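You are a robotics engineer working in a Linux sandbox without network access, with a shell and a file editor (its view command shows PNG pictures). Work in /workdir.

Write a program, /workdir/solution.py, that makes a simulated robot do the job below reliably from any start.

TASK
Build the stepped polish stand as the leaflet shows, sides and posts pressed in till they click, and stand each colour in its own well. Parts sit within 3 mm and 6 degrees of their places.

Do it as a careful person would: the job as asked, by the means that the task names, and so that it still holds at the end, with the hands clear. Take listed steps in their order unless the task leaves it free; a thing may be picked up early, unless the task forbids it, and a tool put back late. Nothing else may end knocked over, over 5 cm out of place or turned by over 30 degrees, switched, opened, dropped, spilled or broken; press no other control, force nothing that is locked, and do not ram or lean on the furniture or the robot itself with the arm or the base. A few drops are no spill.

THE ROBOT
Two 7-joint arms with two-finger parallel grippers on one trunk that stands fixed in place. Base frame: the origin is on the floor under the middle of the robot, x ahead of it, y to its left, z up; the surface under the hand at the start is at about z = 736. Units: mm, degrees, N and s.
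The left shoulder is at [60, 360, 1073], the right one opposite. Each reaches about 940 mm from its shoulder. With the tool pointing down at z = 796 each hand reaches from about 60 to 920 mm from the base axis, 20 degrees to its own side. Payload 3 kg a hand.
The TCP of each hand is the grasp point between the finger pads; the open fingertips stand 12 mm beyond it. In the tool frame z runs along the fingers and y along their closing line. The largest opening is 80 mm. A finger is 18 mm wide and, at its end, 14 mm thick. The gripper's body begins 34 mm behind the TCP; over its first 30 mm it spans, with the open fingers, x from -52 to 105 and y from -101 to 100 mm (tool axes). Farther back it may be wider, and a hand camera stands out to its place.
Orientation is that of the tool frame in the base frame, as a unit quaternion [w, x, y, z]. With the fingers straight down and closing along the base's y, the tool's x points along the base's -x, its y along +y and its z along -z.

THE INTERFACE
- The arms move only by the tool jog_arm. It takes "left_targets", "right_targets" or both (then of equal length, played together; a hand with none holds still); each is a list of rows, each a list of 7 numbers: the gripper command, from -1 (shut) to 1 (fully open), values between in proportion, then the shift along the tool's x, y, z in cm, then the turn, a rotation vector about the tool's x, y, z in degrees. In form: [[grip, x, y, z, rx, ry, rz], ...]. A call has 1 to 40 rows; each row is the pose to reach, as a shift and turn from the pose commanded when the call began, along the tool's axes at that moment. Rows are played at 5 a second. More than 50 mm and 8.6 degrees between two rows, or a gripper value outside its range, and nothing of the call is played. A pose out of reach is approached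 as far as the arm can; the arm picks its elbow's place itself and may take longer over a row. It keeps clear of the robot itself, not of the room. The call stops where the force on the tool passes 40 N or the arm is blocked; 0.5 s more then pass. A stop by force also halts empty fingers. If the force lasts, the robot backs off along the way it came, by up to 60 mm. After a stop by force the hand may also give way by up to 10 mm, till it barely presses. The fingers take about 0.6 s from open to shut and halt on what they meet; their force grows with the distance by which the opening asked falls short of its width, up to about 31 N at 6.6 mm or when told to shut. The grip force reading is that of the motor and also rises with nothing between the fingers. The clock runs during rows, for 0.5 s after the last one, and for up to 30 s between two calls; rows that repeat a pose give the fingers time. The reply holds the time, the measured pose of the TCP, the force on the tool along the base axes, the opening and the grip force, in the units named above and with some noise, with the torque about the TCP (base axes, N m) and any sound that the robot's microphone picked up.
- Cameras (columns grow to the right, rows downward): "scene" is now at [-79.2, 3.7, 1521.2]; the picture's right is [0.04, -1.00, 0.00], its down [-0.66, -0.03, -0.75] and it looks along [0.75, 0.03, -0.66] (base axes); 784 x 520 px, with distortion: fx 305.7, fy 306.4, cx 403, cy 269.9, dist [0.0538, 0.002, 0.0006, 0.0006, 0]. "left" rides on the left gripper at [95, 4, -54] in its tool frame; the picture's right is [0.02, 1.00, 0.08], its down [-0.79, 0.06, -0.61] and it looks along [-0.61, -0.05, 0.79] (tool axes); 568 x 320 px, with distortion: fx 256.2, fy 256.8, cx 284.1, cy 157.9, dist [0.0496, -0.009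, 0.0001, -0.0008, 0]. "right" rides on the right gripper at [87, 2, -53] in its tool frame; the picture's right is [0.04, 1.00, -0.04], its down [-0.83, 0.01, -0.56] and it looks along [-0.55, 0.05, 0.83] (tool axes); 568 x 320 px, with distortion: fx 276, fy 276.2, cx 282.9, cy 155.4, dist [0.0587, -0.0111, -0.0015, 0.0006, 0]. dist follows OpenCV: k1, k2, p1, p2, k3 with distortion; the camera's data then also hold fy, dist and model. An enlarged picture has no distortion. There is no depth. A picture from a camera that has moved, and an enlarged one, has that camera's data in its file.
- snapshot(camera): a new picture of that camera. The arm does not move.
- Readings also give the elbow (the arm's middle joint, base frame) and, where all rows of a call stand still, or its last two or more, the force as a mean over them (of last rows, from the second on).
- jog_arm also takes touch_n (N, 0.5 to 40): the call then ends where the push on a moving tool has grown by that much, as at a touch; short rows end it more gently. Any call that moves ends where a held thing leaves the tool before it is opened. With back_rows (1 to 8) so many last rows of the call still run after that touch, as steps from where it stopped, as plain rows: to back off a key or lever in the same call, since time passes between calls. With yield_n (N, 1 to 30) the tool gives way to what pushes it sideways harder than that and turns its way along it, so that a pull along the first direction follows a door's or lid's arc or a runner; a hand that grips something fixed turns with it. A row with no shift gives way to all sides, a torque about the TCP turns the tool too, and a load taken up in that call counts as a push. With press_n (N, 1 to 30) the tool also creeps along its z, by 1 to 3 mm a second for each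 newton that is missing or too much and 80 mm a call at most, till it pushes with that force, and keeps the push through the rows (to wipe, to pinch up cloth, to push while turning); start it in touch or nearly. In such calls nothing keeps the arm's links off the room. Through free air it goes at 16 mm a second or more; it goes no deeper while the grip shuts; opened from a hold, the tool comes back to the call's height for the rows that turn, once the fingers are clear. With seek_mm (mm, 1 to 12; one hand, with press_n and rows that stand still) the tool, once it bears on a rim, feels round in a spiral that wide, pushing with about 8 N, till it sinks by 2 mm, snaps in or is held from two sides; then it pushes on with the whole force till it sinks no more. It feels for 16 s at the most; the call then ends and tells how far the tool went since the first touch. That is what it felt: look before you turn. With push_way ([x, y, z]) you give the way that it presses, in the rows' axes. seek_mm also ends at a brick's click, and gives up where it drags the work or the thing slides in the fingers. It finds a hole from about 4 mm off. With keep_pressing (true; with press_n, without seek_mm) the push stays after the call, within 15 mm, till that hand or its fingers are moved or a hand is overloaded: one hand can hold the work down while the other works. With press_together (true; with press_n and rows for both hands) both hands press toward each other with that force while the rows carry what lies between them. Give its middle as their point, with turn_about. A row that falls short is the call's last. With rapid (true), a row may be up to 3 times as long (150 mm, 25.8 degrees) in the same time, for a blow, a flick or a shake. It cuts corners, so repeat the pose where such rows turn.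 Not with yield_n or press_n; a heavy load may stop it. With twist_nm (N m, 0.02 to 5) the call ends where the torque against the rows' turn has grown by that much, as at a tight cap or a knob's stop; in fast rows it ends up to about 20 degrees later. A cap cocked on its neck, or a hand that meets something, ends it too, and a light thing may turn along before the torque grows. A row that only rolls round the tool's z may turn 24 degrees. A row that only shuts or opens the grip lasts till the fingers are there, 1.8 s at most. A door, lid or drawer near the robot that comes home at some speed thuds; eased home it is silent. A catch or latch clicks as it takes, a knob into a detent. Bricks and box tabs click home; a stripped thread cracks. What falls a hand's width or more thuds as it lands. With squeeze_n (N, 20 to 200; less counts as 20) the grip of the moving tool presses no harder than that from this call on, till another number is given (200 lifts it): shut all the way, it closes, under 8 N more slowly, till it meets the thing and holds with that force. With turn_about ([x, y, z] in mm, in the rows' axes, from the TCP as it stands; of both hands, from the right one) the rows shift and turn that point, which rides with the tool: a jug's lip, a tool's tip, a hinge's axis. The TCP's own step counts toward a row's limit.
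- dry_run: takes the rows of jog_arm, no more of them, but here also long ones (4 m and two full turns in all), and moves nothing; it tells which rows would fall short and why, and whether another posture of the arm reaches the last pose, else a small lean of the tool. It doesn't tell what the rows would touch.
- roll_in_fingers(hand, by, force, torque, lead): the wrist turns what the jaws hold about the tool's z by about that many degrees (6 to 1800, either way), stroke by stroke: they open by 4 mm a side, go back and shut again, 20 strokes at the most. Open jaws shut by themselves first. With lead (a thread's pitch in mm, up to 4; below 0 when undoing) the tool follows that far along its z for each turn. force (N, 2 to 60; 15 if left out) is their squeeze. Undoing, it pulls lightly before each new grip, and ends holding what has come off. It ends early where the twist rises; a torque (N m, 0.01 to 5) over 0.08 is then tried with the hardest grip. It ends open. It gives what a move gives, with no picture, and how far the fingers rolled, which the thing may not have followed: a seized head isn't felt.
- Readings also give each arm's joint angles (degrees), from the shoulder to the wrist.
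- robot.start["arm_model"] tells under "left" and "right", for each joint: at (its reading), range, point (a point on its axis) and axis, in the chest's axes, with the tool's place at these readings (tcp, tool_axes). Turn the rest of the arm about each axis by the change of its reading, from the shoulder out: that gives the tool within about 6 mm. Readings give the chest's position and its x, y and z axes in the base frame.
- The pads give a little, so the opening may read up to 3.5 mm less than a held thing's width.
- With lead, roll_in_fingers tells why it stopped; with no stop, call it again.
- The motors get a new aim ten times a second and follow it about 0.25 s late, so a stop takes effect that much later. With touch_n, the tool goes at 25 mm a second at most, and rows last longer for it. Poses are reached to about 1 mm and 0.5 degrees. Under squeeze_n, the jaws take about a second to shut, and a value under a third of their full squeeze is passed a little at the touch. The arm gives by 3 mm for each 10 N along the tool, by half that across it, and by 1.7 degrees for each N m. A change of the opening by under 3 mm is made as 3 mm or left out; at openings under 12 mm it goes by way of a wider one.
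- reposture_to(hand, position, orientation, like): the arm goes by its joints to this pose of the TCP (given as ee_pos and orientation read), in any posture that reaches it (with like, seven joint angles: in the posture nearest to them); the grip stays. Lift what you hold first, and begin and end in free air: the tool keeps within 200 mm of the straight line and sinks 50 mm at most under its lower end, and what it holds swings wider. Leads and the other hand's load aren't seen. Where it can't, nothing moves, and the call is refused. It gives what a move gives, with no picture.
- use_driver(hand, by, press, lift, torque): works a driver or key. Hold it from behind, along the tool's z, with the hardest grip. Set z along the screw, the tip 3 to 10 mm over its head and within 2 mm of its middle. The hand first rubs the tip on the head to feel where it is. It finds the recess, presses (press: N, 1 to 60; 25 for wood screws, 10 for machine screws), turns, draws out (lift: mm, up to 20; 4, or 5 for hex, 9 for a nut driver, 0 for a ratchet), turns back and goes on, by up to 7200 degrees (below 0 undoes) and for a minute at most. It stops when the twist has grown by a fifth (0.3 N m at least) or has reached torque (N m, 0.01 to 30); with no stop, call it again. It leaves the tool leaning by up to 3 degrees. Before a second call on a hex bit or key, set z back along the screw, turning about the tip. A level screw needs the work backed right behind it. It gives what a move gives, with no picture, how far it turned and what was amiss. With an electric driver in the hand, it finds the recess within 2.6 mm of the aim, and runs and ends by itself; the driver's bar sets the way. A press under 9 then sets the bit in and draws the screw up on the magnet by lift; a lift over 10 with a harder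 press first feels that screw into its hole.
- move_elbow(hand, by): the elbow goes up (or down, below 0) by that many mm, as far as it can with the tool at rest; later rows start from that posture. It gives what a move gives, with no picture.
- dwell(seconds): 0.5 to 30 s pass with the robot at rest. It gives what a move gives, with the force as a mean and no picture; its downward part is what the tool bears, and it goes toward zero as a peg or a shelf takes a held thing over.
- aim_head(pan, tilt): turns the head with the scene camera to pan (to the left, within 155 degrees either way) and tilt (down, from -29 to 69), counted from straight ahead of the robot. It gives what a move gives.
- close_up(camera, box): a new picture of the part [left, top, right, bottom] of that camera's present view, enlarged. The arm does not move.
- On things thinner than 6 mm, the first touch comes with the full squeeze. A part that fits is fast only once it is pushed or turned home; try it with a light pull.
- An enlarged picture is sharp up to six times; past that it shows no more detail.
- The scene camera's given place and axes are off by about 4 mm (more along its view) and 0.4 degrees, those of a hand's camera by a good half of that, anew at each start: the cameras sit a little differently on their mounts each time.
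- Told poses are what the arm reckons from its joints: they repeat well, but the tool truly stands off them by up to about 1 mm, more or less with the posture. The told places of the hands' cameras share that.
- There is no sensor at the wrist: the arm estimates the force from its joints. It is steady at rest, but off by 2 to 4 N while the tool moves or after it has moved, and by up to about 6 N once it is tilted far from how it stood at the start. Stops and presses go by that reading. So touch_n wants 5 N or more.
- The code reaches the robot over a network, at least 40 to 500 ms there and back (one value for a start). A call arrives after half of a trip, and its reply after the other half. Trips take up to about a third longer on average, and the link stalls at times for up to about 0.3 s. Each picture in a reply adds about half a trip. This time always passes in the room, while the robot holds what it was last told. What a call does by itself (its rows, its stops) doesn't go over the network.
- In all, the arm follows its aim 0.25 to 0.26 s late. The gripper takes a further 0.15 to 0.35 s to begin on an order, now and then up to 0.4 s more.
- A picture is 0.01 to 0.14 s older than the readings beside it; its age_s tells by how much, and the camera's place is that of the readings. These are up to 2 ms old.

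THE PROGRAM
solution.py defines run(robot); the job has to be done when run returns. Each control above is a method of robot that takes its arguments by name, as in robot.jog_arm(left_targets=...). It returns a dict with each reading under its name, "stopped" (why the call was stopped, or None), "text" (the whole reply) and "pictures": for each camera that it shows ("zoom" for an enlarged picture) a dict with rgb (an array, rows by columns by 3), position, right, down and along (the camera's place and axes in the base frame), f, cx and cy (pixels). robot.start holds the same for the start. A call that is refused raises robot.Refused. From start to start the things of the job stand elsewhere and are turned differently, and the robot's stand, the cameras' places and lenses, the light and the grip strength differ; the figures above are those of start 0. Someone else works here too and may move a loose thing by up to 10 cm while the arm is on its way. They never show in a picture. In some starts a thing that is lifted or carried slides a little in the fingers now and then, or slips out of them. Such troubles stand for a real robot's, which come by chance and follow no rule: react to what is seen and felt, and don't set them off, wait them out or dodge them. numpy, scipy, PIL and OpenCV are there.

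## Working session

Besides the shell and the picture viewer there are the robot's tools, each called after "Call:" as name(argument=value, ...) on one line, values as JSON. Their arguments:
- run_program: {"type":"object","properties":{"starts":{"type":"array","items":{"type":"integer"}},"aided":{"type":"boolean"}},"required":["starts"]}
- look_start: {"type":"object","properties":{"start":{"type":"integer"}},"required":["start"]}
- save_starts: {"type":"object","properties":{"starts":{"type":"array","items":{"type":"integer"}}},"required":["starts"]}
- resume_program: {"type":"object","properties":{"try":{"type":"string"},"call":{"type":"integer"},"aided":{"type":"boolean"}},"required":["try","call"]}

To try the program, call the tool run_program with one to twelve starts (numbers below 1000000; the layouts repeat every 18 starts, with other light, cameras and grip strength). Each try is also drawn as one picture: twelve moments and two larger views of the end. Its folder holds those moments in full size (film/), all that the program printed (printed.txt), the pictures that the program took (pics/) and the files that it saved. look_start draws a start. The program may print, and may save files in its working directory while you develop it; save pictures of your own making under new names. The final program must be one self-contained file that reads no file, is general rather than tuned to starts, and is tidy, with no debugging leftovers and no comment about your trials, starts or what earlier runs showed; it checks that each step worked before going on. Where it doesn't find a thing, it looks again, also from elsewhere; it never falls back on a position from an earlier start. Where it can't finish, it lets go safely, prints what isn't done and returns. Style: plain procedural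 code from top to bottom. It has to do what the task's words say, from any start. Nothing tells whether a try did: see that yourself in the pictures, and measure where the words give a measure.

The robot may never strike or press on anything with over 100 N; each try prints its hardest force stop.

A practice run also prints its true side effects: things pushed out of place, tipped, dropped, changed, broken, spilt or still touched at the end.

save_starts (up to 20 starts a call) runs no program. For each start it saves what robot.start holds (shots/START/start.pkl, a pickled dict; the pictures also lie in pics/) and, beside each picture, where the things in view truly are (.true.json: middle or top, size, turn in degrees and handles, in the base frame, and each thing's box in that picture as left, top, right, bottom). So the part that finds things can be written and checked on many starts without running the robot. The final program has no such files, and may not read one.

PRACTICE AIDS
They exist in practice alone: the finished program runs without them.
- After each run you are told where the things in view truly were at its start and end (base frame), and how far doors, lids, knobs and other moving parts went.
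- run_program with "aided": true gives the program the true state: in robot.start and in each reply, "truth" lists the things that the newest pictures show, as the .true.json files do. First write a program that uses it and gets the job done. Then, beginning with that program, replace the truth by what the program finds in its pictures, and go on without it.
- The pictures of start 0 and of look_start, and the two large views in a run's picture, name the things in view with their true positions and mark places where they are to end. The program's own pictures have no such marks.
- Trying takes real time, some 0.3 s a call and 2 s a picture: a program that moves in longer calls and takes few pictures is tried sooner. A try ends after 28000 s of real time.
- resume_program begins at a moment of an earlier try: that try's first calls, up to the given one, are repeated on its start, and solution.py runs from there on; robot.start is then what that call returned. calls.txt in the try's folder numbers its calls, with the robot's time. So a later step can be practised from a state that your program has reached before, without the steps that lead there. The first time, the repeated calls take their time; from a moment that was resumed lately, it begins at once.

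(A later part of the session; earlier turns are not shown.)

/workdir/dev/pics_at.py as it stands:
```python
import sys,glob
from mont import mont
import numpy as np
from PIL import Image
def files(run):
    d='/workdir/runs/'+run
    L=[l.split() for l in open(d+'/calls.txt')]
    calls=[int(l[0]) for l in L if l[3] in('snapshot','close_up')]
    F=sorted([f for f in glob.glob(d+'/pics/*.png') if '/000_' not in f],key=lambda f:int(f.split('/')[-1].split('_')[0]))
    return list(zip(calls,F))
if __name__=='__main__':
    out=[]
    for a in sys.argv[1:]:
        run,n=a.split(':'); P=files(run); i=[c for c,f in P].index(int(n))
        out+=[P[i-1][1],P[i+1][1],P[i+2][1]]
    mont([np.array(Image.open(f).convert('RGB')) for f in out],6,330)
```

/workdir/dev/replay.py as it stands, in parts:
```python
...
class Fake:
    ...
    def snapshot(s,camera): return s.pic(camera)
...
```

```bash
cd /workdir/dev; cat src/f_work.py
```

```text
# ---------------------------------------------------------------- moving a part

PROBES = 20
PROBE_SPACING = {'side': (0.35, 0.4), 'post': (0.8, 0.35), 'sign': (0, 0.9), 'ledge': (0.9, 0.7),
                 'bottle': (1, 0.7)}  # along the finger pads, and along their closing line


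def steer(hand, goal, point, **options):
    """Go slowly to a pose, and correct by the readings until a point that rides along is there."""
    move(hand, goal, 5, **options)
    for _ in range(3):
        off = point - apply(tool_pose(hand) @ inverse(goal), point)
        note('steer', off)
        if max(abs(off) * (1, 1, 0.4)) < 0.3:
            break
        move(hand, shift(np.maximum(0.75 * off, (-9, -9, -1))) @ job.aim[hand], **options)


def lower(hand, by, pace):
    """Lower the hand's aim by so much; gives how far the hand stays behind."""
    height = tool_pose(hand)[2, 3]
    move(hand, shift(-by * Z) @ job.aim[hand], pace)
    note('lower', by, 'lag', tool_pose(hand)[2, 3] - height + by, job.reply[hand + '_force'], [l for l in job.reply['text'].split('\n') if 'heard' in l])
    return tool_pose(hand)[2, 3] - height + by


def grip(part, grasp, goal):
    """Go the last way to a grasp, and close the fingers on the part."""
    hand = grasp.hand
    steer(hand, goal, goal[:3, 3], touch_n=9)
    if grasp.pinch and not job.held:  # feel for what the part lies on
        lower(hand, -0.3 - lower(hand, 5, 1), 3)
    set_fingers(hand, 0)
    slack = step_between(goal, tool_pose(hand)) * (1, 0, 1, 0, 1, 0)  # the jaws centre the rest
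    note('gap', finger_gap(hand), grasp.width, 'slack', slack, job.reply[hand + '_force'])
    if abs(finger_gap(hand) - grasp.width) > 3:
        raise Setback('the fingers did not close on the ' + part.kind)
    hold = grasp.T @ from_step(slack)
    job.held = Record(**dict(vars(grasp), part=part, T=hold, gripped=hold))


def take_hold(plan):
    part, hand = plan.part, plan.grasp.hand
    expected, hold = part.T, plan.take.spin @ plan.grasp.T
    job.tried.append(expected @ hold)
    travel(hand, plan.way_in @ expected @ hold, plan.take.opening)
    if wrist_turned_over(hand):
        raise Setback('the %s wrist has turned over' % hand)
    view = snapshot(hand)
    for other in loose():
        if other is not part and apart(other.T, expected)[0] < 170 and is_gone(other, [view]):
            raise Setback('a %s is no longer where it was' % other.kind)
    score = refit([part], [view], 0.3)
    note('pick look', score, step_between(expected, part.T))
    if score < 0.55 or apart(expected, part.T)[0] > 6:
        if not part.placed:
            job.parts.remove(part)
        raise Setback('the %s does not lie as expected' % part.kind)
    if (part.kind == 'post' or not upright(part)) and turn_aright(part, [view]):
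        raise Setback('the %s lies the other way round' % part.kind)
    job.way_back = hand, plan.way_in @ part.T @ hold, plan.take.opening
    move(hand, plan.way_in @ part.T @ hold)
    grip(part, plan.grasp, part.T @ hold)
    job.tried.pop()


def slip_guesses(views):
    """Likely poses for the held part if it has slid or turned between the fingers."""
    held, tool = job.held, tool_pose(job.held.hand)
    down = tool[2, :3] * (-1, 0, -1)
    slides = shifted(shift(10 * down), (16, 0, 16), 2)
    turns = np.array([turn(Y, angle) for angle in range(-90, 91, 2)])
    poses = (tool @ slides[:, None] @ turns @ inverse(held.gripped)).reshape(-1, 4, 4)
    for samples, keep in ((20, 1500), (60, 300)):
        poses = poses[np.argsort(-agreement(held.part.kind, poses, views, 2.5, samples))[:keep]]
    plain = [tool @ shift(by * down) @ turn(Y, angle) @ inverse(held.gripped)
             for by in range(0, 28, 3) for angle in (-5, 0, 5)]
    return [held.part.T] + plain + distinct(poses, 4, 8)


def held_merit(views):
    """How credible the held part's pose is, by the pictures and by how far it has gone astray."""
    part, tool = job.held.part, tool_pose(job.held.hand)
    known, (x, y, z) = part.T, (part.T @ job.held.gripped - tool)[:3, 3]
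    merit = -0.7 * (np.hypot(x, y) + max(z, 0)) - 0.3 * apart(known @ job.held.gripped, tool)[1]
    for view, error in zip(views, (0.35, 1)):  # what each camera itself may be off by
        fit([part], [view], tool, [error] * 3 + [0.2] * 3, (0.5 + 2 * error, 0.5 + error, 0.8))
        hits, shown = edges_confirmed([part], [view], tool[:3, 1])
        part.T, merit = known, merit + hits - 0.5 * shown
    return merit


def look_in_hand():
    """See how the held part lies in the fingers, from the hand and from the head.

    Gives the hand's view, and the distance and the angle by which the part has slipped.
    """
    held, part, tool = job.held, job.held.part, tool_pose(job.held.hand)
    views = [snapshot(held.hand), close_up(job.wide, points_of(part.kind, part.T))]
    guesses, before = slip_guesses(views), held.T
    part.T = tool @ inverse(held.gripped)
    fit([part], views[:1], tool, (0.5, 0.3, 0.5, 0.15, 0.5, 0.15), (2, 1.2, 0.8, 0.8))
    results = [(held_merit(views) + 7, part.T)]
    note('in hand', *[x for v in views for h, s in [edges_confirmed([part], [v], tool[:3, 1])] for x in (h / (s + 0.1), s)])
    for part.T in guesses:
        fit([part], views, tool, (2, 0.3, 2, 0.15, 2, 0.15))
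        results.append((held_merit(views), part.T))
    part.T = max(results, key=lambda result: result[0])[1]
    note('   slip', np.array([results[0][0], max(r[0] for r in results[1:])]), step_between(tool, part.T @ held.gripped), 'foot', step_between(tool @ inverse(held.gripped), part.T)[:3])
    held.T = inverse(part.T) @ tool
    return (views[0], *apart(before, held.T))


def look_at_stand(view):
    """Bring the stand's pose up to date, as this hand sees it, and the calibration with it."""
    known = job.base.T
    score = refit(stand(), [view], 0.3)
    if score < 0.45:
        raise Setback('the stand is no longer where it was')
    moved = step_between(known, job.base.T)
    carry_along(stand(), known @ from_step(moved * (abs(moved) > (1.2, 1.2, 9, 9, 9, 0.35))))
    job.doubt[:6, :6] += np.diag(np.square([0.3, 0.3, 0, 0, 0, 0.06]) + moved ** 2 / 2)
    sight = Record(parts=stand(), view=view, shift=np.zeros(3), spread=[0.01, 0.01, 0.2])
    adjust(stand(), [sight])
    note('stand', score, moved[[0, 1, 2, 5]], step_between(job.mat, job.base.T)[[0, 1, 2, 5]], job.offset[view.camera], job.scale * 100)


def settle(by):
    """Lower the held part by about so much, until it rests on something."""
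    hand, lag = job.held.hand, 0
    for _ in range(int(by / 3.5) + 8):
        lag = max(lag, 0) + lower(hand, 3.5, 1.8)
        if lag > 1.8:
            lower(hand, 0.6 - lag, 3)
            return
    raise Setback('the %s finds nothing to rest on' % job.held.part.kind)


def goes_in(hand, tool, foot):
    """Try the held part in its place, from a pose that has its foot just over the rim.

    A side is tipped so that its front corner goes in first, well inside the groove. That corner
    is drawn to the groove's end before the side is levelled.
    """
    part, entry = job.held.part, tool
    if part.kind == 'side':
        corner = foot @ shift(-70.3 * job.scale, 0, 0)
        entry = corner @ shift(3, 0, 0) @ turn(Y, -2.5) @ inverse(corner) @ tool
        foot = corner
    steer(hand, entry, foot[:3, 3], touch_n=9)
    lag = lower(hand, 5.5, 1)
    if lag < 1.5 and part.kind == 'side':
        overdrawn = shift(-1.7 * foot[:3, 0])
        level = job.aim[hand] @ inverse(entry) @ tool
        move(hand, overdrawn @ shift(-3 * foot[:3, 0]) @ job.aim[hand], 1.5)
        note('slid', job.reply[hand + '_force'], step_between(foot, part.T))
        play(hand, between(job.aim[hand], overdrawn @ level, 1, 0.5) + [level])
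        lag = tool_pose(hand)[2, 3] - tool[2, 3] + 5.5
        note('level', lag, job.reply[hand + '_force'], step_between(foot, part.T))
    return lag < 1.5 and lag + lower(hand, 3.5, 1.5) < 2.5


def thread_in(target):
    """Feel the held part past the rim of its place with light touches, and take it to the seat."""
    hand, kind, seated = job.held.hand, job.held.part.kind, target @ job.held.T
    depth, axes = DEPTH[kind] * job.scale, np.c_[np.cross(seated[:3, 1], Z), seated[:3, 1]]
    move(hand, shift(max(depth + 6, (job.aim[hand] - seated)[2, 3] - 6) * Z) @ seated, 6, touch_n=9)
    for k in range(PROBES):
        spiral = turn(Z, 137.5 * k)[:2, 0] * PROBE_SPACING[kind] * k ** 0.5
        above = shift(axes @ spiral + (depth + 2) * Z)
        if goes_in(hand, above @ seated, above @ target):
            note('IN', kind, k, step_between(target, job.held.part.T))
            settle(depth - 7)
            if kind in CLICKS or (job.held.part.T - target)[2, 3] < 2.8:
                return
        lower(hand, (job.aim[hand] - seated)[2, 3] - depth - 14, 4)
    raise Setback('the %s does not go in' % kind)


def press_home():
    """Press harder by stages, giving way sideways, until the part clicks; then ease off."""
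    hand = job.held.hand
    seated, at_rest = job.aim[hand], np.array(job.reply[hand + '_force'])
    for by in (5, 4, 3, 3, 3, 3, 2, 2, 2):
        force = job.reply[hand + '_force'] - at_rest
        if job.clicked or force[2] > 31:
            break
        move(hand, shift(0.15 * force[0], 0.15 * force[1], -by) @ job.aim[hand], 2)
        note('press', job.reply[hand + '_force'] - at_rest, job.clicked)
    move(hand, seated, 4)
    if not job.clicked:
        raise Setback('the %s did not click' % job.held.part.kind)


def let_go(plan):
    hand = plan.grasp.hand
    job.held, job.way_back = None, (hand, plan.way_out @ job.aim[hand], plan.put.opening)
    back_off()


def put_in_seat(plan, view):
    """Take the held part into its seat. If it won't go, it is to be set down and gripped anew."""
    held, slot = job.held, plan.slot
    look_at_stand(view)
    if slot.on:
        fit([slot.on.part], [view], slot.on.part.T, (0.3, 0.3, 0, 0, 0, 0.2), (1.2, 0.8))
    job.clicked = held.seats = False
    try:
        thread_in(seat_of(slot) @ plan.put.spin)
        if slot.kind in CLICKS:
            press_home()
    except Setback:
        note('MISFIT', __import__('sys').exc_info()[1])
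        back_off()
        job.disturbed = True
        return
    held.part.T = seat_of(slot)
    let_go(plan)
    check_seat(held.part, slot, snapshot(held.hand))


def place(plan):
    held, target, tried = job.held, plan.target @ plan.put.spin, job.tried
    job.tried = tried if plan.slot else tried + [target @ held.T]
    travel(held.hand, hover_over(held.part.kind, plan.target, target @ held.T))
    job.tried = tried
    view, _, angle = look_in_hand()
    if angle > (3 if plan.slot else 8):  # the planned way no longer suits the hold
        note('TURNED', angle)
        held.seats, job.disturbed = False, True
        return
    job.way_back = held.hand, job.aim[held.hand], plan.put.opening
    if plan.slot:
        put_in_seat(plan, view)
    else:
        height = max(6, (job.aim[held.hand] - target @ held.T)[2, 3] - 10)
        move(held.hand, shift(height * Z) @ target @ held.T, 6)
        settle(height)
        held.part.T = target
        let_go(plan)


def check_seat(part, slot, view):
    part.placed, slot.part, slot.filled_at = True, part, job.reply['time_s']
    look_at_stand(view)
    seated = is_seated(slot, view)
    part.T = seat_of(slot)
    if not seated:
        raise Setback('the %s does not look seated' % slot.name)


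def hand_over(plan):
    part, giver, heir = plan.part, job.held, plan.heir
    travel(giver.hand, plan.target @ giver.T)
    if max(look_in_hand()[1:]) > 4:  # the planned way no longer suits the hold
        note('TURNED')
        return
    ready, opening = part.T @ heir.T @ WITHDRAWN, heir.opening + 4
    travel(heir.hand, ready, opening)
    job.way_back = heir.hand, ready, opening
    move(heir.hand, part.T @ heir.T @ shift(0, 0, -50))
    views = [snapshot(hand) for hand in HANDS]
    before = part.T  #D
    score = fit([part], views, part.T @ giver.T, (1, 1, 1, 1, 1, 1))
    note('meet look', score, step_between(before @ heir.T, part.T @ heir.T))
    if score < 0.45:
        raise Setback('the %s is not held as expected' % part.kind)
    giver.T = inverse(part.T) @ tool_pose(giver.hand)
    grip(part, heir, part.T @ heir.T)
    job.way_back = giver.hand, job.aim[giver.hand] @ WITHDRAWN, plan.put.opening
    back_off()
    park(giver.hand)


def back_off():
    """Draw a hand that is among the parts back into the clear."""
    if job.way_back:
        (hand, goal, opening), job.way_back = job.way_back, None
        if not job.held or job.held.hand != hand:
            set_fingers(hand, opening)
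        move(hand, goal, 6)


def transfer(plan):
    g = plan.grasp  #D
    note('PLAN', plan.slot.name if plan.slot else ('pass ' if plan.heir else 'stage ') + plan.part.kind, g.hand, 'cost', plan.cost, 'at', g.T[:3, 3], 'tilt', np.degrees(np.arcsin(np.clip(g.T[2, 0], -1, 1))), 'w', g.width, plan.heir and plan.heir.T[:3, 3])
    if not job.held:
        take_hold(plan)
        move(plan.grasp.hand, shift(LIFT * Z) @ job.aim[plan.grasp.hand], 5)
        job.way_back = None
    if plan.heir:
        hand_over(plan)
    else:
        place(plan)


# ---------------------------------------------------------------- the job

PATIENCE = 20  # transfers and setbacks in a row that may fill no place


def raise_hands():
    back_off()
    for hand in HANDS:
        if wrist_turned_over(hand):
            right_wrist(hand)
        rise = job.floor + 250 - job.aim[hand][2, 3]
        if job.grasps and rise > 10:
            travel(hand, drawn_in(hand, shift(rise * Z) @ job.aim[hand], 60))


def take_stock():
    """Survey the table, and slide the sign along in its forks until it is seen in the middle."""
    (slot,) = job.steps[2]
    for allowed in (1.5, 1.8, 2.1, 2.4):
        survey()
        off = step_between(slot.part.T, seat_of(slot))[1] if slot.part and not job.held else 0
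        if abs(off) < allowed:
            return
        plan = choose(direct(slot.part, slot, obstacles(slot.part)))
        note('SLIDE', off, plan and plan.cost)
        if plan:
            take_hold(plan)
            goal = shift(off * job.base.T[:3, 1]) @ tool_pose(plan.grasp.hand)
            steer(plan.grasp.hand, goal, goal[:3, 3])
            let_go(plan)
    raise Setback('the sign is not in the middle')


def have_patience():
    """Count one more attempt; False once too many have gone by without progress."""
    job.attempts.append(len(empty(job.slots)))
    return job.attempts.count(job.attempts[-1]) < PATIENCE


def build():
    """Take stock and go on from there, until a last look shows every part in its place."""
    raise_hands()
    if job.grasps is None:
        get_bearings()
        note('scale', job.scale * 100)
    take_stock()
    while empty(job.slots):
        if any(slot.on and slot.colour is None for slot in job.slots):
            look_at_leaflet()
        plan = next_transfer()
        if not have_patience():
            raise Setback('the work does not get on')
        transfer(plan)
        if plan.part.placed:
            job.tried = []
        job.disturbed |= (plan.grasp.pinch or not upright(plan.part) or plan.slot in job.steps[2]
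                          or plan.part.kind == 'bottle' and plan.part.colour is None
                          or not empty(job.slots))
        if job.disturbed and not job.held:
            take_stock()
        elif winding(plan.grasp.hand) > 100 and not job.held:
            park(plan.grasp.hand)
    park_both()


def set_aside():
    plan = job.held and (choose(set_downs(job.held.part)) or choose(lay_downs(job.held.part)))
    if plan:
        transfer(plan)


def give_up():
    """Set down what is held and take the hands away, as far as that can be done."""
    for action in 3 * [raise_hands, set_aside] + [raise_hands, park_both]:
        try:
            action()
        except (Setback, job.robot.Refused) as setback:
            print('While letting go:', setback)


def run(robot):
    begin(robot)
    while have_patience():
        try:
            build()
            return
        except (Setback, robot.Refused) as setback:
            note('SETBACK', setback)
            print('Setback:', setback)
    give_up()
    for slot in empty(job.slots):
        print('Not done: the ' + slot.name)
```

```bash
cd /workdir/dev; cat src/c_motion.py; cat seq.py; cat replay.py; cat t90.py
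```

```text
# ---------------------------------------------------------------- the arms: reach and room

SHOULDER = {'left': np.array([60.0, 360, 1073]), 'right': np.array([60.0, -360, 1073])}
OWN_SIDE = {'left': 1, 'right': -1}
OTHER = {'left': 'right', 'right': 'left'}
DOWN = turn(Y, 180)
AMPLE = 25  # more room than this is not looked for
SAG = 24  # room kept under a carried part, should it slide in the fingers


class Setback(Exception):
    """A step did not go as planned; it may be tried again."""


def wrist_of(hand, T):
    """Where the last link ends, and where the wrist is when it points at the shoulder."""
    link = T[:3, 3] - 207 * T[:3, 2]
    inward = SHOULDER[hand] - link
    return link, link + 88 * unit(inward - (inward @ T[:3, 2]) * T[:3, 2])


def spare_reach(hand, T):
    return 719 - np.linalg.norm(wrist_of(hand, T)[1] - SHOULDER[hand])


def drawn_in(hand, T, by=0.0):
    """The pose, brought nearer to the shoulder by so much, and further if out of reach."""
    inward = (SHOULDER[hand] - T[:3, 3]) * (1, 1, 0)
    T = shift(np.clip(np.linalg.norm(inward) - 430, 0, by) * unit(inward)) @ T
    return shift(1.1 * max(0, 3 - spare_reach(hand, T)) * unit(inward)) @ T


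def attitude(hand, T):
    """The tool's lean from upright, as a rotation vector, and its roll against the arm."""
    lean = unit(np.array([T[1, 2], -T[0, 2], 0])) * np.degrees(np.arccos(np.clip(-T[2, 2], -1, 1)))
    yaw = bearing(-(turn(-lean) @ T)[:3, 0])
    middle = -45 * OWN_SIDE[hand]  # of the last joint's range
    return lean, wrapped(yaw - bearing(T[:3, 3] - SHOULDER[hand]) - middle)


def from_attitude(hand, position, lean, roll):
    yaw = roll + bearing(position - SHOULDER[hand]) - 45 * OWN_SIDE[hand]
    return shift(position) @ turn(lean) @ turn(Z, yaw) @ DOWN


def wrist_joints(hand, T):
    """The wrist's downward bend, and the last joint's turn from its middle, with the elbow up."""
    reach = wrist_of(hand, T)[1] - SHOULDER[hand]
    length, level = np.linalg.norm(reach), unit(np.cross(Z, reach))
    droop = np.degrees(np.arccos(min(1, (length ** 2 + 393 ** 2 - 327 ** 2) / (786 * length)))) + 12
    bend = np.degrees(np.arcsin(apply(turn(level, droop + 90), reach) @ T[:3, 2] / length))
    forearm = apply(turn(level, droop * min(1, 1.2 - max(0, reach @ T[:3, 2] / length))), reach)
    return bend, wrapped(bearing(-forearm @ T[:3, :3]) + 45 * OWN_SIDE[hand])


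def strain(hand, T):
    """How near the arm is to the ends of its range at that pose; inf if beyond them."""
    spare = spare_reach(hand, T)
    if spare < 3:
        return np.inf
    bend, roll = wrist_joints(hand, T)
    if bend < -14 or abs(roll) > 158:
        return np.inf
    return (3 * np.exp(-spare / 20) + (max(0, abs(roll) - 110) / 30) ** 2
            + (max(0, 18 - bend) / 18) ** 2 + max(0, 3 - bend) / 3)


def pitched(hand, T, by):
    """The pose with the wrist bent further down by so much."""
    level = unit(np.cross(Z, T[:3, 3] - SHOULDER[hand]))
    return shift(T[:3, 3]) @ turn(level, by) @ shift(-T[:3, 3]) @ T


def obstacles(*left_out):
    """Points on all known parts but those given."""
    clouds = [points_of(part.kind, part.T) for part in job.parts if part not in left_out]
    return np.vstack([np.zeros((1, 3))] + clouds)


def headroom(boxes, T):
    """How high the lowest corner of boxes at that pose is over the table."""
    return T[2, 3] + (boxes * T[2, :3]).min(1).sum(1).min() - job.floor


def room_for(boxes, T, cloud):
    """The distance from boxes at that pose to the cloud's points and to the table."""
    local = (cloud - T[:3, 3]) @ T[:3, :3]
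    near = ((local > boxes[:, 0].min(0) - AMPLE) & (local < boxes[:, 1].max(0) + AMPLE)).all(1)
    return min(AMPLE, gap_to(boxes, local[near]), headroom(boxes, T))


def load_room(load, T, cloud):
    """The room round a load, which is a kind of part and its pose in the tool."""
    return room_for(boxes_of(load[0]), T @ load[1], cloud)


def clearance(hand, T, opening, cloud, load=None):
    """The room round the hand, the wrist and the load."""
    boxes = hand_boxes(hand, opening)
    boxes[BODY] += [[-3], [3]]
    link, wrist = wrist_of(hand, T)
    sideways, forearm = np.cross(T[:3, 2], unit(wrist - link)), unit(SHOULDER[hand] - wrist)
    balls = np.array([link, link - 50 * T[:3, 2]] + [wrist + a * sideways + b * forearm
                                                     for a in (-65, 0, 65) for b in (0, 90)])
    squares = (cloud * cloud).sum(1) - 2 * balls @ cloud.T + (balls * balls).sum(1)[:, None]
    room = min(room_for(boxes, T, cloud), headroom(boxes[BODY], T) - 6,
               min(np.sqrt(abs(squares.min())), balls[:, 2].min() - job.floor) - 62)
    return min(room, load_room(load, T, cloud)) if load else room


def between(A, B, distance, angle):
    """Poses on the straight way from A to B, at most so far apart; A itself is left out."""
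    step = step_between(A, B)
    length, bend = apart(A, B)
    count = int(np.ceil(max(length / distance, bend / angle, 0.1)))
    return [A @ from_step(step * k / count) for k in range(1, count + 1)]


def swing(hand, A, B):
    """Poses from A to B that roll the way that the last joint allows, and keep the wrist bent."""
    (lean0, roll0), (lean1, roll1) = attitude(hand, A), attitude(hand, B)
    shares = np.linspace(0, 1, int(max(abs(roll1 - roll0) / 45, apart(A, B)[0] / 120)) + 3)[1:-1]
    poses = [from_attitude(hand, A[:3, 3] + k * (B[:3, 3] - A[:3, 3]), lean0 + k * (lean1 - lean0),
                           roll0 + k * (roll1 - roll0)) for k in shares]
    most = apart(A, B)[0] / 8
    return [pitched(hand, T, np.clip(10 - wrist_joints(hand, T)[0], 0, most)) for T in poses] + [B]


def room_near(ends, T):
    """The most room that can be asked at a pose, given the places and the room at a way's ends."""
    return min(room + 0.06 * max(0, np.linalg.norm(T[:3, 3] - at) - 60) for at, room in ends)


def route(hand, A, B, opening, cloud, load=None):
    """A clear way from A to B, up, in, across, out and down, as a list of legs; or None.

    A load that touches something at A may only be drawn straight up along it.
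    """
    ends = [(T[:3, 3], clearance(hand, T, opening, cloud, load) - 1.5) for T in (A, B)]
    low, high = sorted((A[2, 3], B[2, 3]))
    options = itertools.product((0, 35, 70, high - low, 110, 150, 200, 260), *[(0, 70, 160)] * 2)
    best_rise = max(70, high - low) if load else 0
    options = sorted(options, key=lambda o: 2 * abs(o[0] - best_rise) + o[1] + o[2])
    demands = [(22, SAG), (14, SAG), (7, SAG)] + [(7, 0)] * bool(load)
    for (wanted, sag), (rise, back_a, back_b) in itertools.product(demands, options):
        a, b = (shift(0, 0, max(0, low + rise - T[2, 3])) @ T for T in (A, B))
        inner_a, inner_b = drawn_in(hand, a, back_a), drawn_in(hand, b, back_b)
        legs = [[drawn_in(hand, a)], [inner_a], swing(hand, inner_a, inner_b),
                [drawn_in(hand, b)], [B]]
        corners = [A] + [T for leg in legs for T in leg]
        poses = (T for P, Q in zip(corners, corners[1:]) for T in between(P, Q, 12, 5))
        if all(clearance(hand, T, opening, cloud, load) >= min(wanted, room_near(ends, T))
               and not (load and load_room(load, shift(-sag * Z) @ T, cloud) < 0
                        and (sag or np.hypot(*(T - A)[:2, 3]) > -ends[0][1]))
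               and spare_reach(hand, T) > 2 for T in poses):
            return [leg for before, leg in zip([[A]] + legs, legs)
                    if len(leg) > 1 or apart(before[-1], leg[0])[0] > 0.01]
    return None


# ---------------------------------------------------------------- the arms: moving

def rows_for(hand, poses, opening):
    """The rows that lead through the poses; their turns go on counting past a half turn."""
    rows, before = [], np.zeros(6)
    for T in poses:
        step = step_between(job.aim[hand], T)
        if np.linalg.norm(step[3:] - before[3:]) > 180:
            step[3:] -= 360 * unit(step[3:])
        rows.append([min(opening / 40 - 1, 1), *(step[:3] / 10).tolist(), *step[3:].tolist()])
        before = step
    return rows


def in_reach(hand, poses):
    try:
        reply = job.robot.dry_run(**{hand + '_targets': rows_for(hand, poses, job.opening[hand])})
    except job.robot.Refused:
        return False
    return 'fall short' not in reply['text']


def feel_grip():
    """Make sure that a held part is still between the fingers, and bring its pose up to date."""
    held = job.held
    if held and abs(finger_gap(held.hand) - held.width) > 3:
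        note('LOST', finger_gap(held.hand), held.width)
        job.held = None
        job.parts.remove(held.part)
        raise Setback('the %s is not in the fingers' % held.part.kind)
    if held:
        held.part.T = tool_pose(held.hand) @ inverse(held.T)


def play(hand, poses, opening=None, **options):
    """Run the hand through poses that lie a row apart."""
    if opening is not None:
        job.opening[hand] = float(opening)
    for first in range(0, len(poses), 40):
        batch = poses[first:first + 40]
        rows = rows_for(hand, batch, job.opening[hand])
        job.reply = job.robot.jog_arm(**{hand + '_targets': rows}, **options)
        for l in job.reply['text'].split('\n'):  #D
            if 'heard' in l and 'snap' not in l: note('HEARD', l)  #D
        job.clicked |= 'snap' in job.reply['text']
        cut_short = job.reply['stopped'] or 'out of reach' in job.reply['text']
        job.aim[hand] = tool_pose(hand) if cut_short else batch[-1]
        feel_grip()
        if cut_short:
            raise Setback(job.reply['stopped'] or 'the %s arm fell short' % hand)


def move(hand, goal, pace=12, **options):
    """Go straight to a pose, by so many mm a row."""
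    play(hand, between(job.aim[hand], goal, pace, min(pace * 2, 8)), **options)


def set_fingers(hand, opening):
    play(hand, [job.aim[hand]], opening)


def follow(hand, legs, opening=None):
    poses = [job.aim[hand]]
    for leg in legs:
        for T in leg:
            steep = unit((poses[-1] - T)[:3, 3])[2] > 0.7  # nothing gives way under a descent
            poses += between(poses[-1], T, 14 if steep else 32, 8)
        poses.append(poses[-1])  # a pause, so that the corner is not cut
    play(hand, poses[1:], opening)
    distance, angle = apart(job.aim[hand], tool_pose(hand))
    if distance > 2 or angle > 1:
        job.aim[hand] = tool_pose(hand)
    if distance > 6 or angle > 3:
        raise Setback('the %s hand did not arrive' % hand)


def travel(hand, goal, opening=None):
    """Take the hand, with what it holds, to a pose in free air."""
    held = job.held if job.held and job.held.hand == hand else None
    width = finger_gap(hand) if opening is None else opening
    legs = route(hand, job.aim[hand], goal, width, obstacles(held and held.part),
                 held and (held.part.kind, inverse(held.T)))
    if legs is None:
        raise Setback('there is no clear way for the %s hand' % hand)
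    follow(hand, legs, opening)


def winding(hand):
    """How far the arm is twisted about itself."""
    return max(map(abs, job.reply[hand + '_joint angles'][0:5:2]))


def wrist_turned_over(hand):
    _, _, _, _, twist, bend, _ = job.reply[hand + '_joint angles']
    return abs(twist) > 80 and bend < -10


def unwind(hand, goal):
    """Go to a pose by the joints, in the arm's easiest posture."""
    x, y, z, w = Rotation.from_matrix(goal[:3, :3]).as_quat().tolist()
    job.reply = job.robot.reposture_to(hand=hand, position=goal[:3, 3].tolist(),
                                       orientation=[w, x, y, z], like=[0, 0, 0, 130, 0, 55, 0])
    note('REPOSTURE', job.reply[hand + '_joint angles'])
    job.aim[hand] = tool_pose(hand)
    feel_grip()


def right_wrist(hand):
    """Lift a hand as if from the shoulder, which spares its wrist, and turn the wrist back."""
    rise = max(0, SHOULDER[hand][2] - job.aim[hand][2, 3])
    raised = pitched(hand, shift(rise * Z) @ job.aim[hand], -5 - rise / 10)
    move(hand, raised, touch_n=15)
    unwind(hand, drawn_in(hand, pitched(hand, raised, 25 - wrist_joints(hand, raised)[0]), 30))


def park(hand):
    """Take the hand out of the other one's way and the head camera's view, and unwind the arm."""
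    outward = shift(SHOULDER[hand]) @ turn(Z, job.pan + 10 * OWN_SIDE[hand])
    goal = outward @ shift(490, 0, -10) @ DOWN
    if apart(job.aim[hand], goal)[0] < 8 and winding(hand) < 100:
        return
    raised = drawn_in(hand, shift((goal - job.aim[hand])[2, 3] * Z) @ job.aim[hand], 100)
    wound_up = winding(hand) > 100
    try:
        travel(hand, raised if wound_up else goal)
    except Setback:  # a twisted arm may fall a little short
        if winding(hand) < 100 or job.reply['stopped'] or job.aim[hand][2, 3] < goal[2, 3] - 70:
            raise
    if wound_up or winding(hand) > 55:
        unwind(hand, goal)


def park_both():
    for hand in sorted(HANDS, key=lambda hand: job.aim[hand][2, 3]):
        park(hand)


def viewpoint(hand, point, roll, height):
    """A pose, that high over a point, from which the hand's camera looks at it."""
    outward = unit((point - SHOULDER[hand]) * (1, 1, 0))
    T = from_attitude(hand, point + height * Z, 18 * np.cross(outward, Z), roll)
    camera = T @ job.mount[hand]
    aimed_at = camera[:3, 3] + camera[:3, 2] * (point[2] - camera[2, 3]) / camera[2, 2]
    T = drawn_in(hand, drawn_in(hand, shift(point - aimed_at) @ T), 15)
    cramped = max(0, 370 - (T[:3, 3] - SHOULDER[hand]) @ outward)
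    return shift(cramped * outward) @ T
import sys,glob
for d in sorted(sum([glob.glob('/workdir/runs/'+a) for a in sys.argv[1:]],[])):
    L=[l.split() for l in open(d+'/calls.txt')]
    code={'jog_arm':'.','snapshot':'S','close_up':'c','dry_run':'d','reposture_to':'R','aim_head':'H'}
    s=''.join(code.get(l[3],'?') for l in L)
    import re
    print(d.split('/')[-1],len(L),L[-1][1])
    for m in re.finditer('ccc',s): print('   ',m.start()+1,L[m.start()][1],s[max(0,m.start()-45):m.start()],'ccc')
"""Replays a CLEAN run offline: the program runs against a fake robot that serves the logged pictures. Needs shots/N/start.pkl."""
from env import *
import env, json, copy
from pics_at import files
class Done(Exception): pass
def raw(r,h):
    w,x,y,z=r[h+'_orientation']; T=shift(r[h+'_ee_pos']); T[:3,:3]=Rotation.from_quat([x,y,z,w]).as_matrix(); return T
class Fake:
    class Refused(Exception): pass
    def __init__(s,run,until):
        s.start=pickle.load(open('/workdir/shots/%s/start.pkl'%run.split('start')[1],'rb')); s.P=files(run); s.i=0; s.until=until
        s.r={k:v for k,v in s.start.items() if k!='pictures'}; s.r.update(text='',stopped=None); s.cmd={h:raw(s.r,h) for h in HANDS}; s.width=0
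        s.mount={h:inverse(s.cmd[h])@camera_pose(s.start['pictures'][h]) for h in HANDS}
        for h in HANDS: s.r[h+'_joint angles']=[0,0,0,130,0,55,0]
    def set(s,h,T):
        x,y,z,w=Rotation.from_matrix(T[:3,:3]).as_quat(); s.r[h+'_ee_pos']=T[:3,3].copy(); s.r[h+'_orientation']=[w,x,y,z]
    def jog_arm(s,**k):
        for h in HANDS:
            if h+'_targets' in k:
                row=np.array(k[h+'_targets'][-1]); s.cmd[h]=s.cmd[h]@from_step(np.r_[row[1:4]*10,row[4:]]); s.set(h,s.cmd[h])
                o=(row[0]+1)*40
                if o>0.1: s.r[h+'_finger_gap']=o
                elif s.width: s.r[h+'_finger_gap']=s.width; s.width=0
        return dict(s.r)
    def dry_run(s,**k): return dict(text='')
    def reposture_to(s,hand,position,orientation,like):
        s.r[hand+'_ee_pos']=np.array(position); s.r[hand+'_orientation']=orientation; s.cmd[hand]=raw(s.r,hand); return dict(s.r)
    def pic(s,name):
        c,f=s.P[s.i]; got=f[:-4].split('_')[-1]
        if c>s.until: raise Done()
        if got!=name:
            print('!! asked',name,'but call',c,'is',got)
            if job.held and got=='zoom':
                job.parts.remove(job.held.part); s.r[job.held.hand+'_finger_gap']=0; job.held=None; raise Setback('lost (replay)')
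            if got=='zoom': raise Setback('replay')
            raise Done()
        s.i+=1; p=json.load(open(f[:-3]+'json')); p['rgb']=np.array(Image.open(f).convert('RGB'))
        if name in HANDS:
            T=camera_pose(p)@inverse(s.mount[name]); print('[%d]'%c,name,'off',np.round(apart(T,s.cmd[name]),1)); s.set(name,T); job.reply=dict(s.r)
            if apart(T,s.cmd[name])[0]>3 or apart(T,s.cmd[name])[1]>2: s.cmd[name]=T; job.aim[name]=tool_pose(name)
        else: print('[%d]'%c,name)
        return dict(pictures={name:p})
    def snapshot(s,camera): return s.pic(camera)
    def close_up(s,camera,box): return s.pic('zoom')
G=env.grip
def grip(part,grasp,goal):
    job.robot.width=grasp.width; G(part,grasp,goal)
env.grip=grip
env.lower=lambda hand,by,pace:(move(hand,shift(-min(by,2.5)*Z)@job.aim[hand]),0)[1]
env.thread_in=lambda target:move(job.held.hand,target@job.held.T)
env.press_home=lambda:None
env.settle=lambda by:move(job.held.hand,shift(-by*Z)@job.aim[job.held.hand])
class _P(pickle.Pickler):
    def reducer_override(s,o):
        if isinstance(o,Record): return __import__('types').SimpleNamespace,(),vars(o)
        return NotImplemented
def save(f):
    r=job.robot
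    with open(f,'wb') as o: _P(o).dump(({k:v for k,v in vars(job).items() if k!='robot'},r.i,r.r,r.cmd))
def restore(f,run,until):
    d,i,r,cmd=load(f); vars(job).update(d); job.robot=Fake(run,until); job.robot.i,job.robot.r,job.robot.cmd=i,r,cmd
def go_on():
    while True:
        try: build(); return
        except Setback as e: print('SETBACK',e)
        except Done: return
if __name__=='__main__':
    begin(Fake(sys.argv[1],int(sys.argv[2])))
    N=env.next_transfer
    def nt():
        r=job.robot; save('/tmp/rp_%s_%d.pkl'%(sys.argv[1],r.P[min(r.i,len(r.P)-1)][0])); return N()
    env.next_transfer=nt
    go_on(); save('/tmp/rp_%s_end.pkl'%sys.argv[1])
import sys
from pics_at import *
run=sys.argv[1]; P=dict(files(run))
mont([np.array(Image.open(P[int(c)]).convert('RGB')) for c in sys.argv[3:]],int(sys.argv[2]),1500//int(sys.argv[2]))
```

```bash
cd /workdir/dev; python3 seq.py '047_start648' | head -60; sed -n 1,12p ../runs/047_start648/calls.txt
```

```text
047_start648 663 1127.3
    16 50.6 ..Scc.S.S..S.S. ccc
    205 391.6 .Sc................S.d.S.......Sc..........S. ccc
    246 454.9 ..S.cccd.S........Sc............Sd.S......... ccc
    283 511.8 ........cccd.S........Sc...d.Sc.............. ccc
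    296 535.3 S........Sc...d.Sc..............cccd.S......R ccc
    308 561.2 ..d.Sc..............cccd.S......Rcccd.S...... ccc
    661 1126.9 .....Sc............Sd.S......Sc............S. ccc
1 3.2 s jog_arm
2 5.2 s jog_arm
3 5.3 s snapshot
4 6.0 s close_up
5 7.7 s close_up
6 15.9 s jog_arm
7 15.9 s snapshot
8 23.0 s jog_arm
9 23.1 s snapshot
10 27.0 s jog_arm
11 33.2 s jog_arm
12 33.3 s snapshot
```

View /workdir/runs/047_start648/film.png

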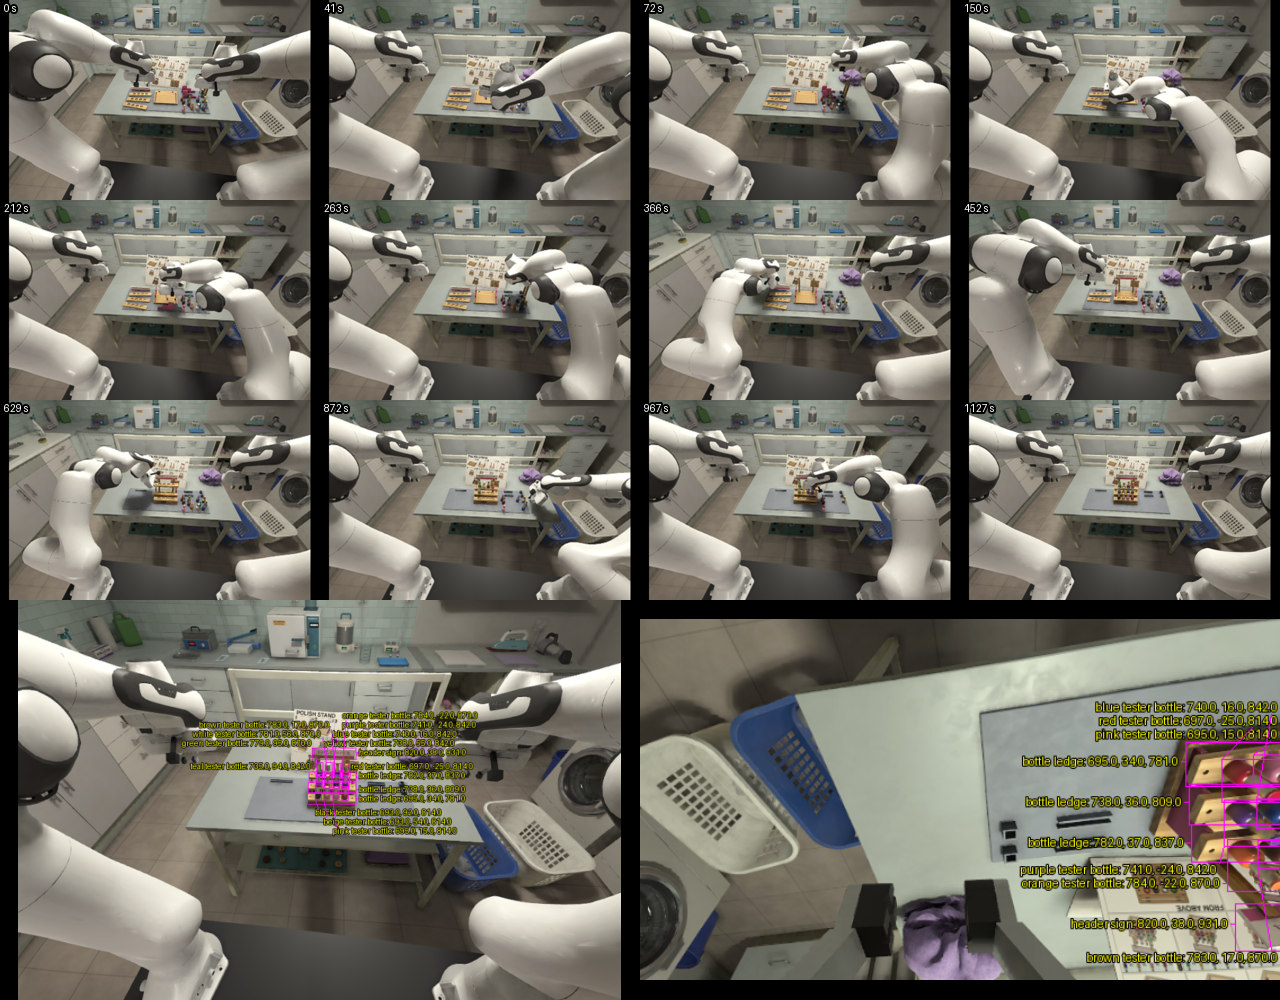

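```bash
cd /workdir/dev; sed -n 240,335p ../runs/047_start648/calls.txt | paste -sd' ' | fold -w 200; ls ../runs/047_start648/film; python3 t90.py 047_start648 3 250 259 260 266 267 283 287 293 2>&1 | tail -3
```

```text
240 445.9 s jog_arm 241 446.9 s jog_arm 242 447.6 s jog_arm 243 449.6 s jog_arm 244 452.3 s jog_arm 245 454.8 s jog_arm 246 454.9 s close_up 247 455.1 s close_up 248 455.2 s close_up 249 458.8 s dry_r
un 250 462.6 s jog_arm 251 462.7 s snapshot 252 463.6 s jog_arm 253 465.8 s jog_arm 254 466.6 s jog_arm 255 467.4 s jog_arm 256 468.2 s jog_arm 257 469.4 s jog_arm 258 471.2 s jog_arm 259 475.3 s jog_
arm 260 475.4 s snapshot 261 475.5 s close_up 262 480.5 s jog_arm 263 481.9 s jog_arm 264 483.1 s jog_arm 265 485.2 s dry_run 266 488.6 s jog_arm 267 488.7 s snapshot 268 488.9 s close_up 269 494.1 s 
jog_arm 270 495.1 s jog_arm 271 496.1 s jog_arm 272 497.1 s jog_arm 273 498.1 s jog_arm 274 499.1 s jog_arm 275 500.1 s jog_arm 276 501.1 s jog_arm 277 502.1 s jog_arm 278 503.1 s jog_arm 279 504.1 s 
jog_arm 280 505.3 s jog_arm 281 507.2 s jog_arm 282 511.7 s jog_arm 283 511.8 s close_up 284 511.9 s close_up 285 512.1 s close_up 286 515.9 s dry_run 287 520.4 s jog_arm 288 520.5 s snapshot 289 521.
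5 s jog_arm 290 524.0 s jog_arm 291 524.8 s jog_arm 292 526.5 s jog_arm 293 529.2 s jog_arm 294 533.0 s jog_arm 295 535.2 s reposture_to 296 535.3 s close_up 297 535.5 s close_up 298 535.6 s close_up 
299 539.6 s dry_run 300 546.4 s jog_arm 301 546.5 s snapshot 302 547.4 s jog_arm 303 549.9 s jog_arm 304 550.7 s jog_arm 305 552.7 s jog_arm 306 555.3 s jog_arm 307 561.1 s jog_arm 308 561.2 s close_u
p 309 561.4 s close_up 310 561.5 s close_up 311 565.7 s dry_run 312 572.1 s jog_arm 313 572.2 s snapshot 314 573.2 s jog_arm 315 575.6 s jog_arm 316 576.4 s jog_arm 317 577.2 s jog_arm 318 578.0 s jog
_arm 319 579.6 s jog_arm 320 581.4 s jog_arm 321 590.0 s jog_arm 322 590.1 s snapshot 323 590.2 s close_up 324 595.5 s jog_arm 325 596.9 s jog_arm 326 597.6 s jog_arm 327 598.4 s jog_arm 328 599.2 s j
og_arm 329 601.0 s jog_arm 330 602.2 s jog_arm 331 603.2 s jog_arm 332 604.2 s jog_arm 333 605.0 s jog_arm 334 606.2 s jog_arm 335 608.2 s jog_arm
00_0s.png
01_41s.png
02_72s.png
03_150s.png
04_212s.png
05_263s.png
06_366s.png
07_452s.png
08_629s.png
09_872s.png
10_967s.png
11_1127s.png
    mont([np.array(Image.open(P[int(c)]).convert('RGB')) for c in sys.argv[3:]],int(sys.argv[2]),1500//int(sys.argv[2]))
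                              ~^^^^^^^^
KeyError: 250
```

Call:
save_starts(starts=[648,644])

```text
shots/648: start.pkl, pics/000_scene.true.json, pics/000_right.true.json, pics/000_left.true.json
shots/644: start.pkl, pics/000_scene.true.json, pics/000_right.true.json, pics/000_left.true.json
```

```bash
cd /workdir/dev; python3 t90.py 047_start648 3 251 260 261 267 268 285 288 301 313 2>&1 | tail -3; cat exp044.py; ls exp04*; cat exp043.py
```

```text
def run(robot):
    restore_state(robot)
    job.wide = snapshot('scene'); job.attempts = []; job.way_back = job.held = None; job.tried = []; job.doubted = []
    job.opening = {h: 80.0 for h in HANDS}
    for _ in range(3):
        try:
            build()
            return
        except (Setback, robot.Refused) as setback:
            note('SETBACK', setback)
    give_up()
exp040.py
exp044.pycat: exp043.py: No such file or directory
```

View /tmp/m.png

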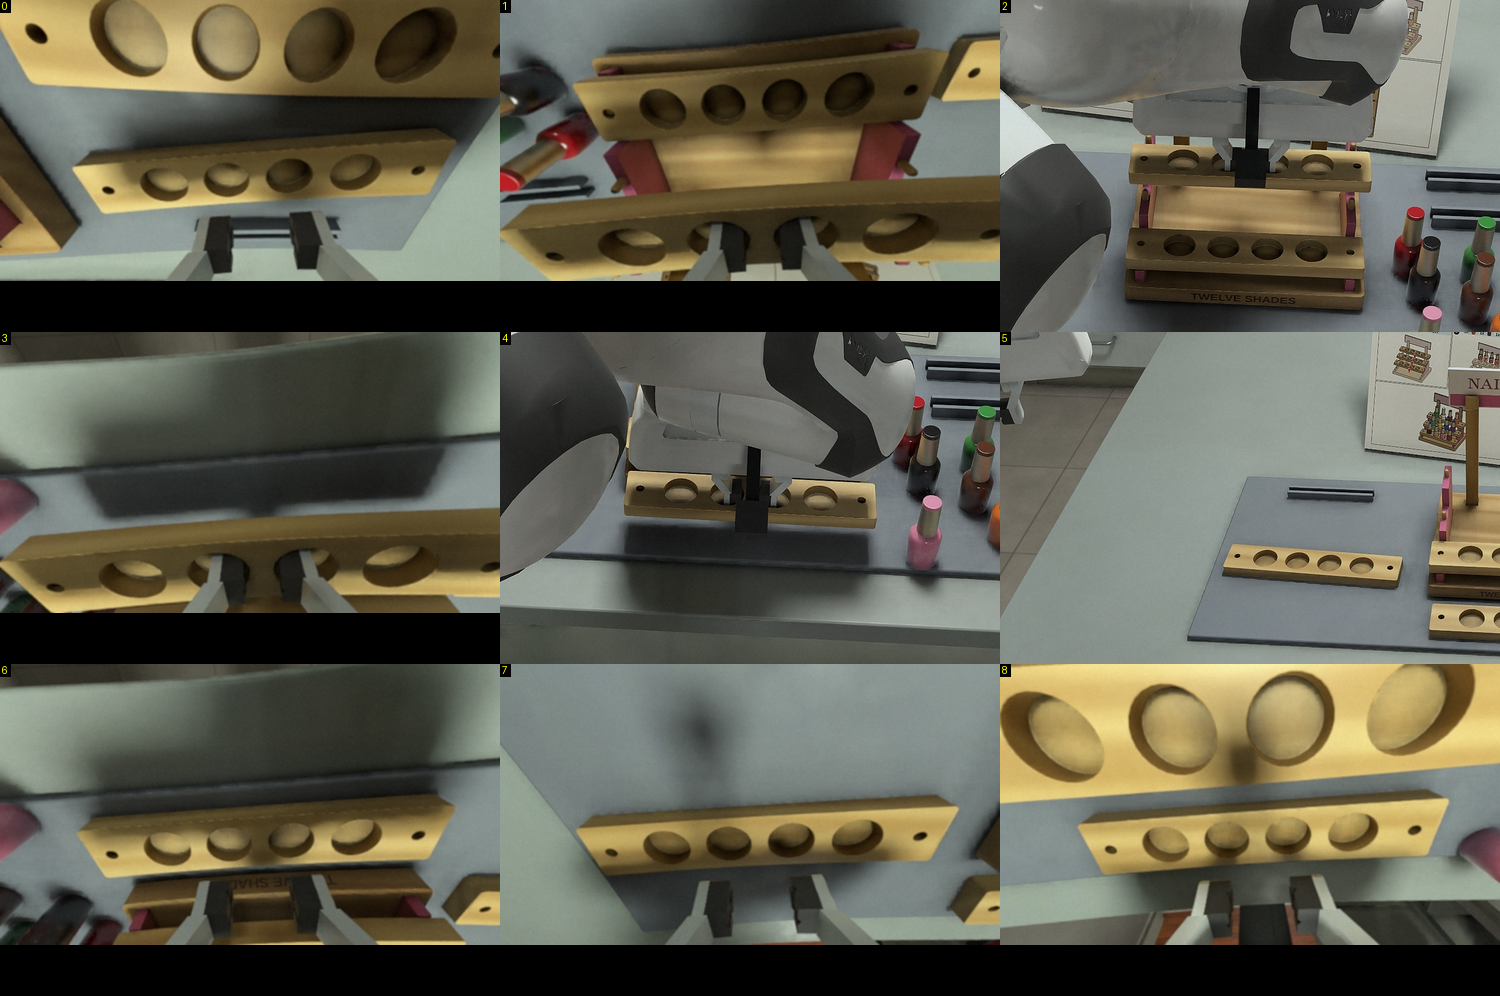

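```bash
cd /workdir/dev
cat > ../solution.py <<'E'
def run(robot):
    print(robot.start['text'])
    robot.snapshot(camera='left')
    print(robot.dwell(seconds=0.5)['text'])
E
export OMP_NUM_THREADS=1; (python3 replay.py 047_start648 323 > /tmp/rp648.log 2>&1 &)
```

```text
(no output)
```

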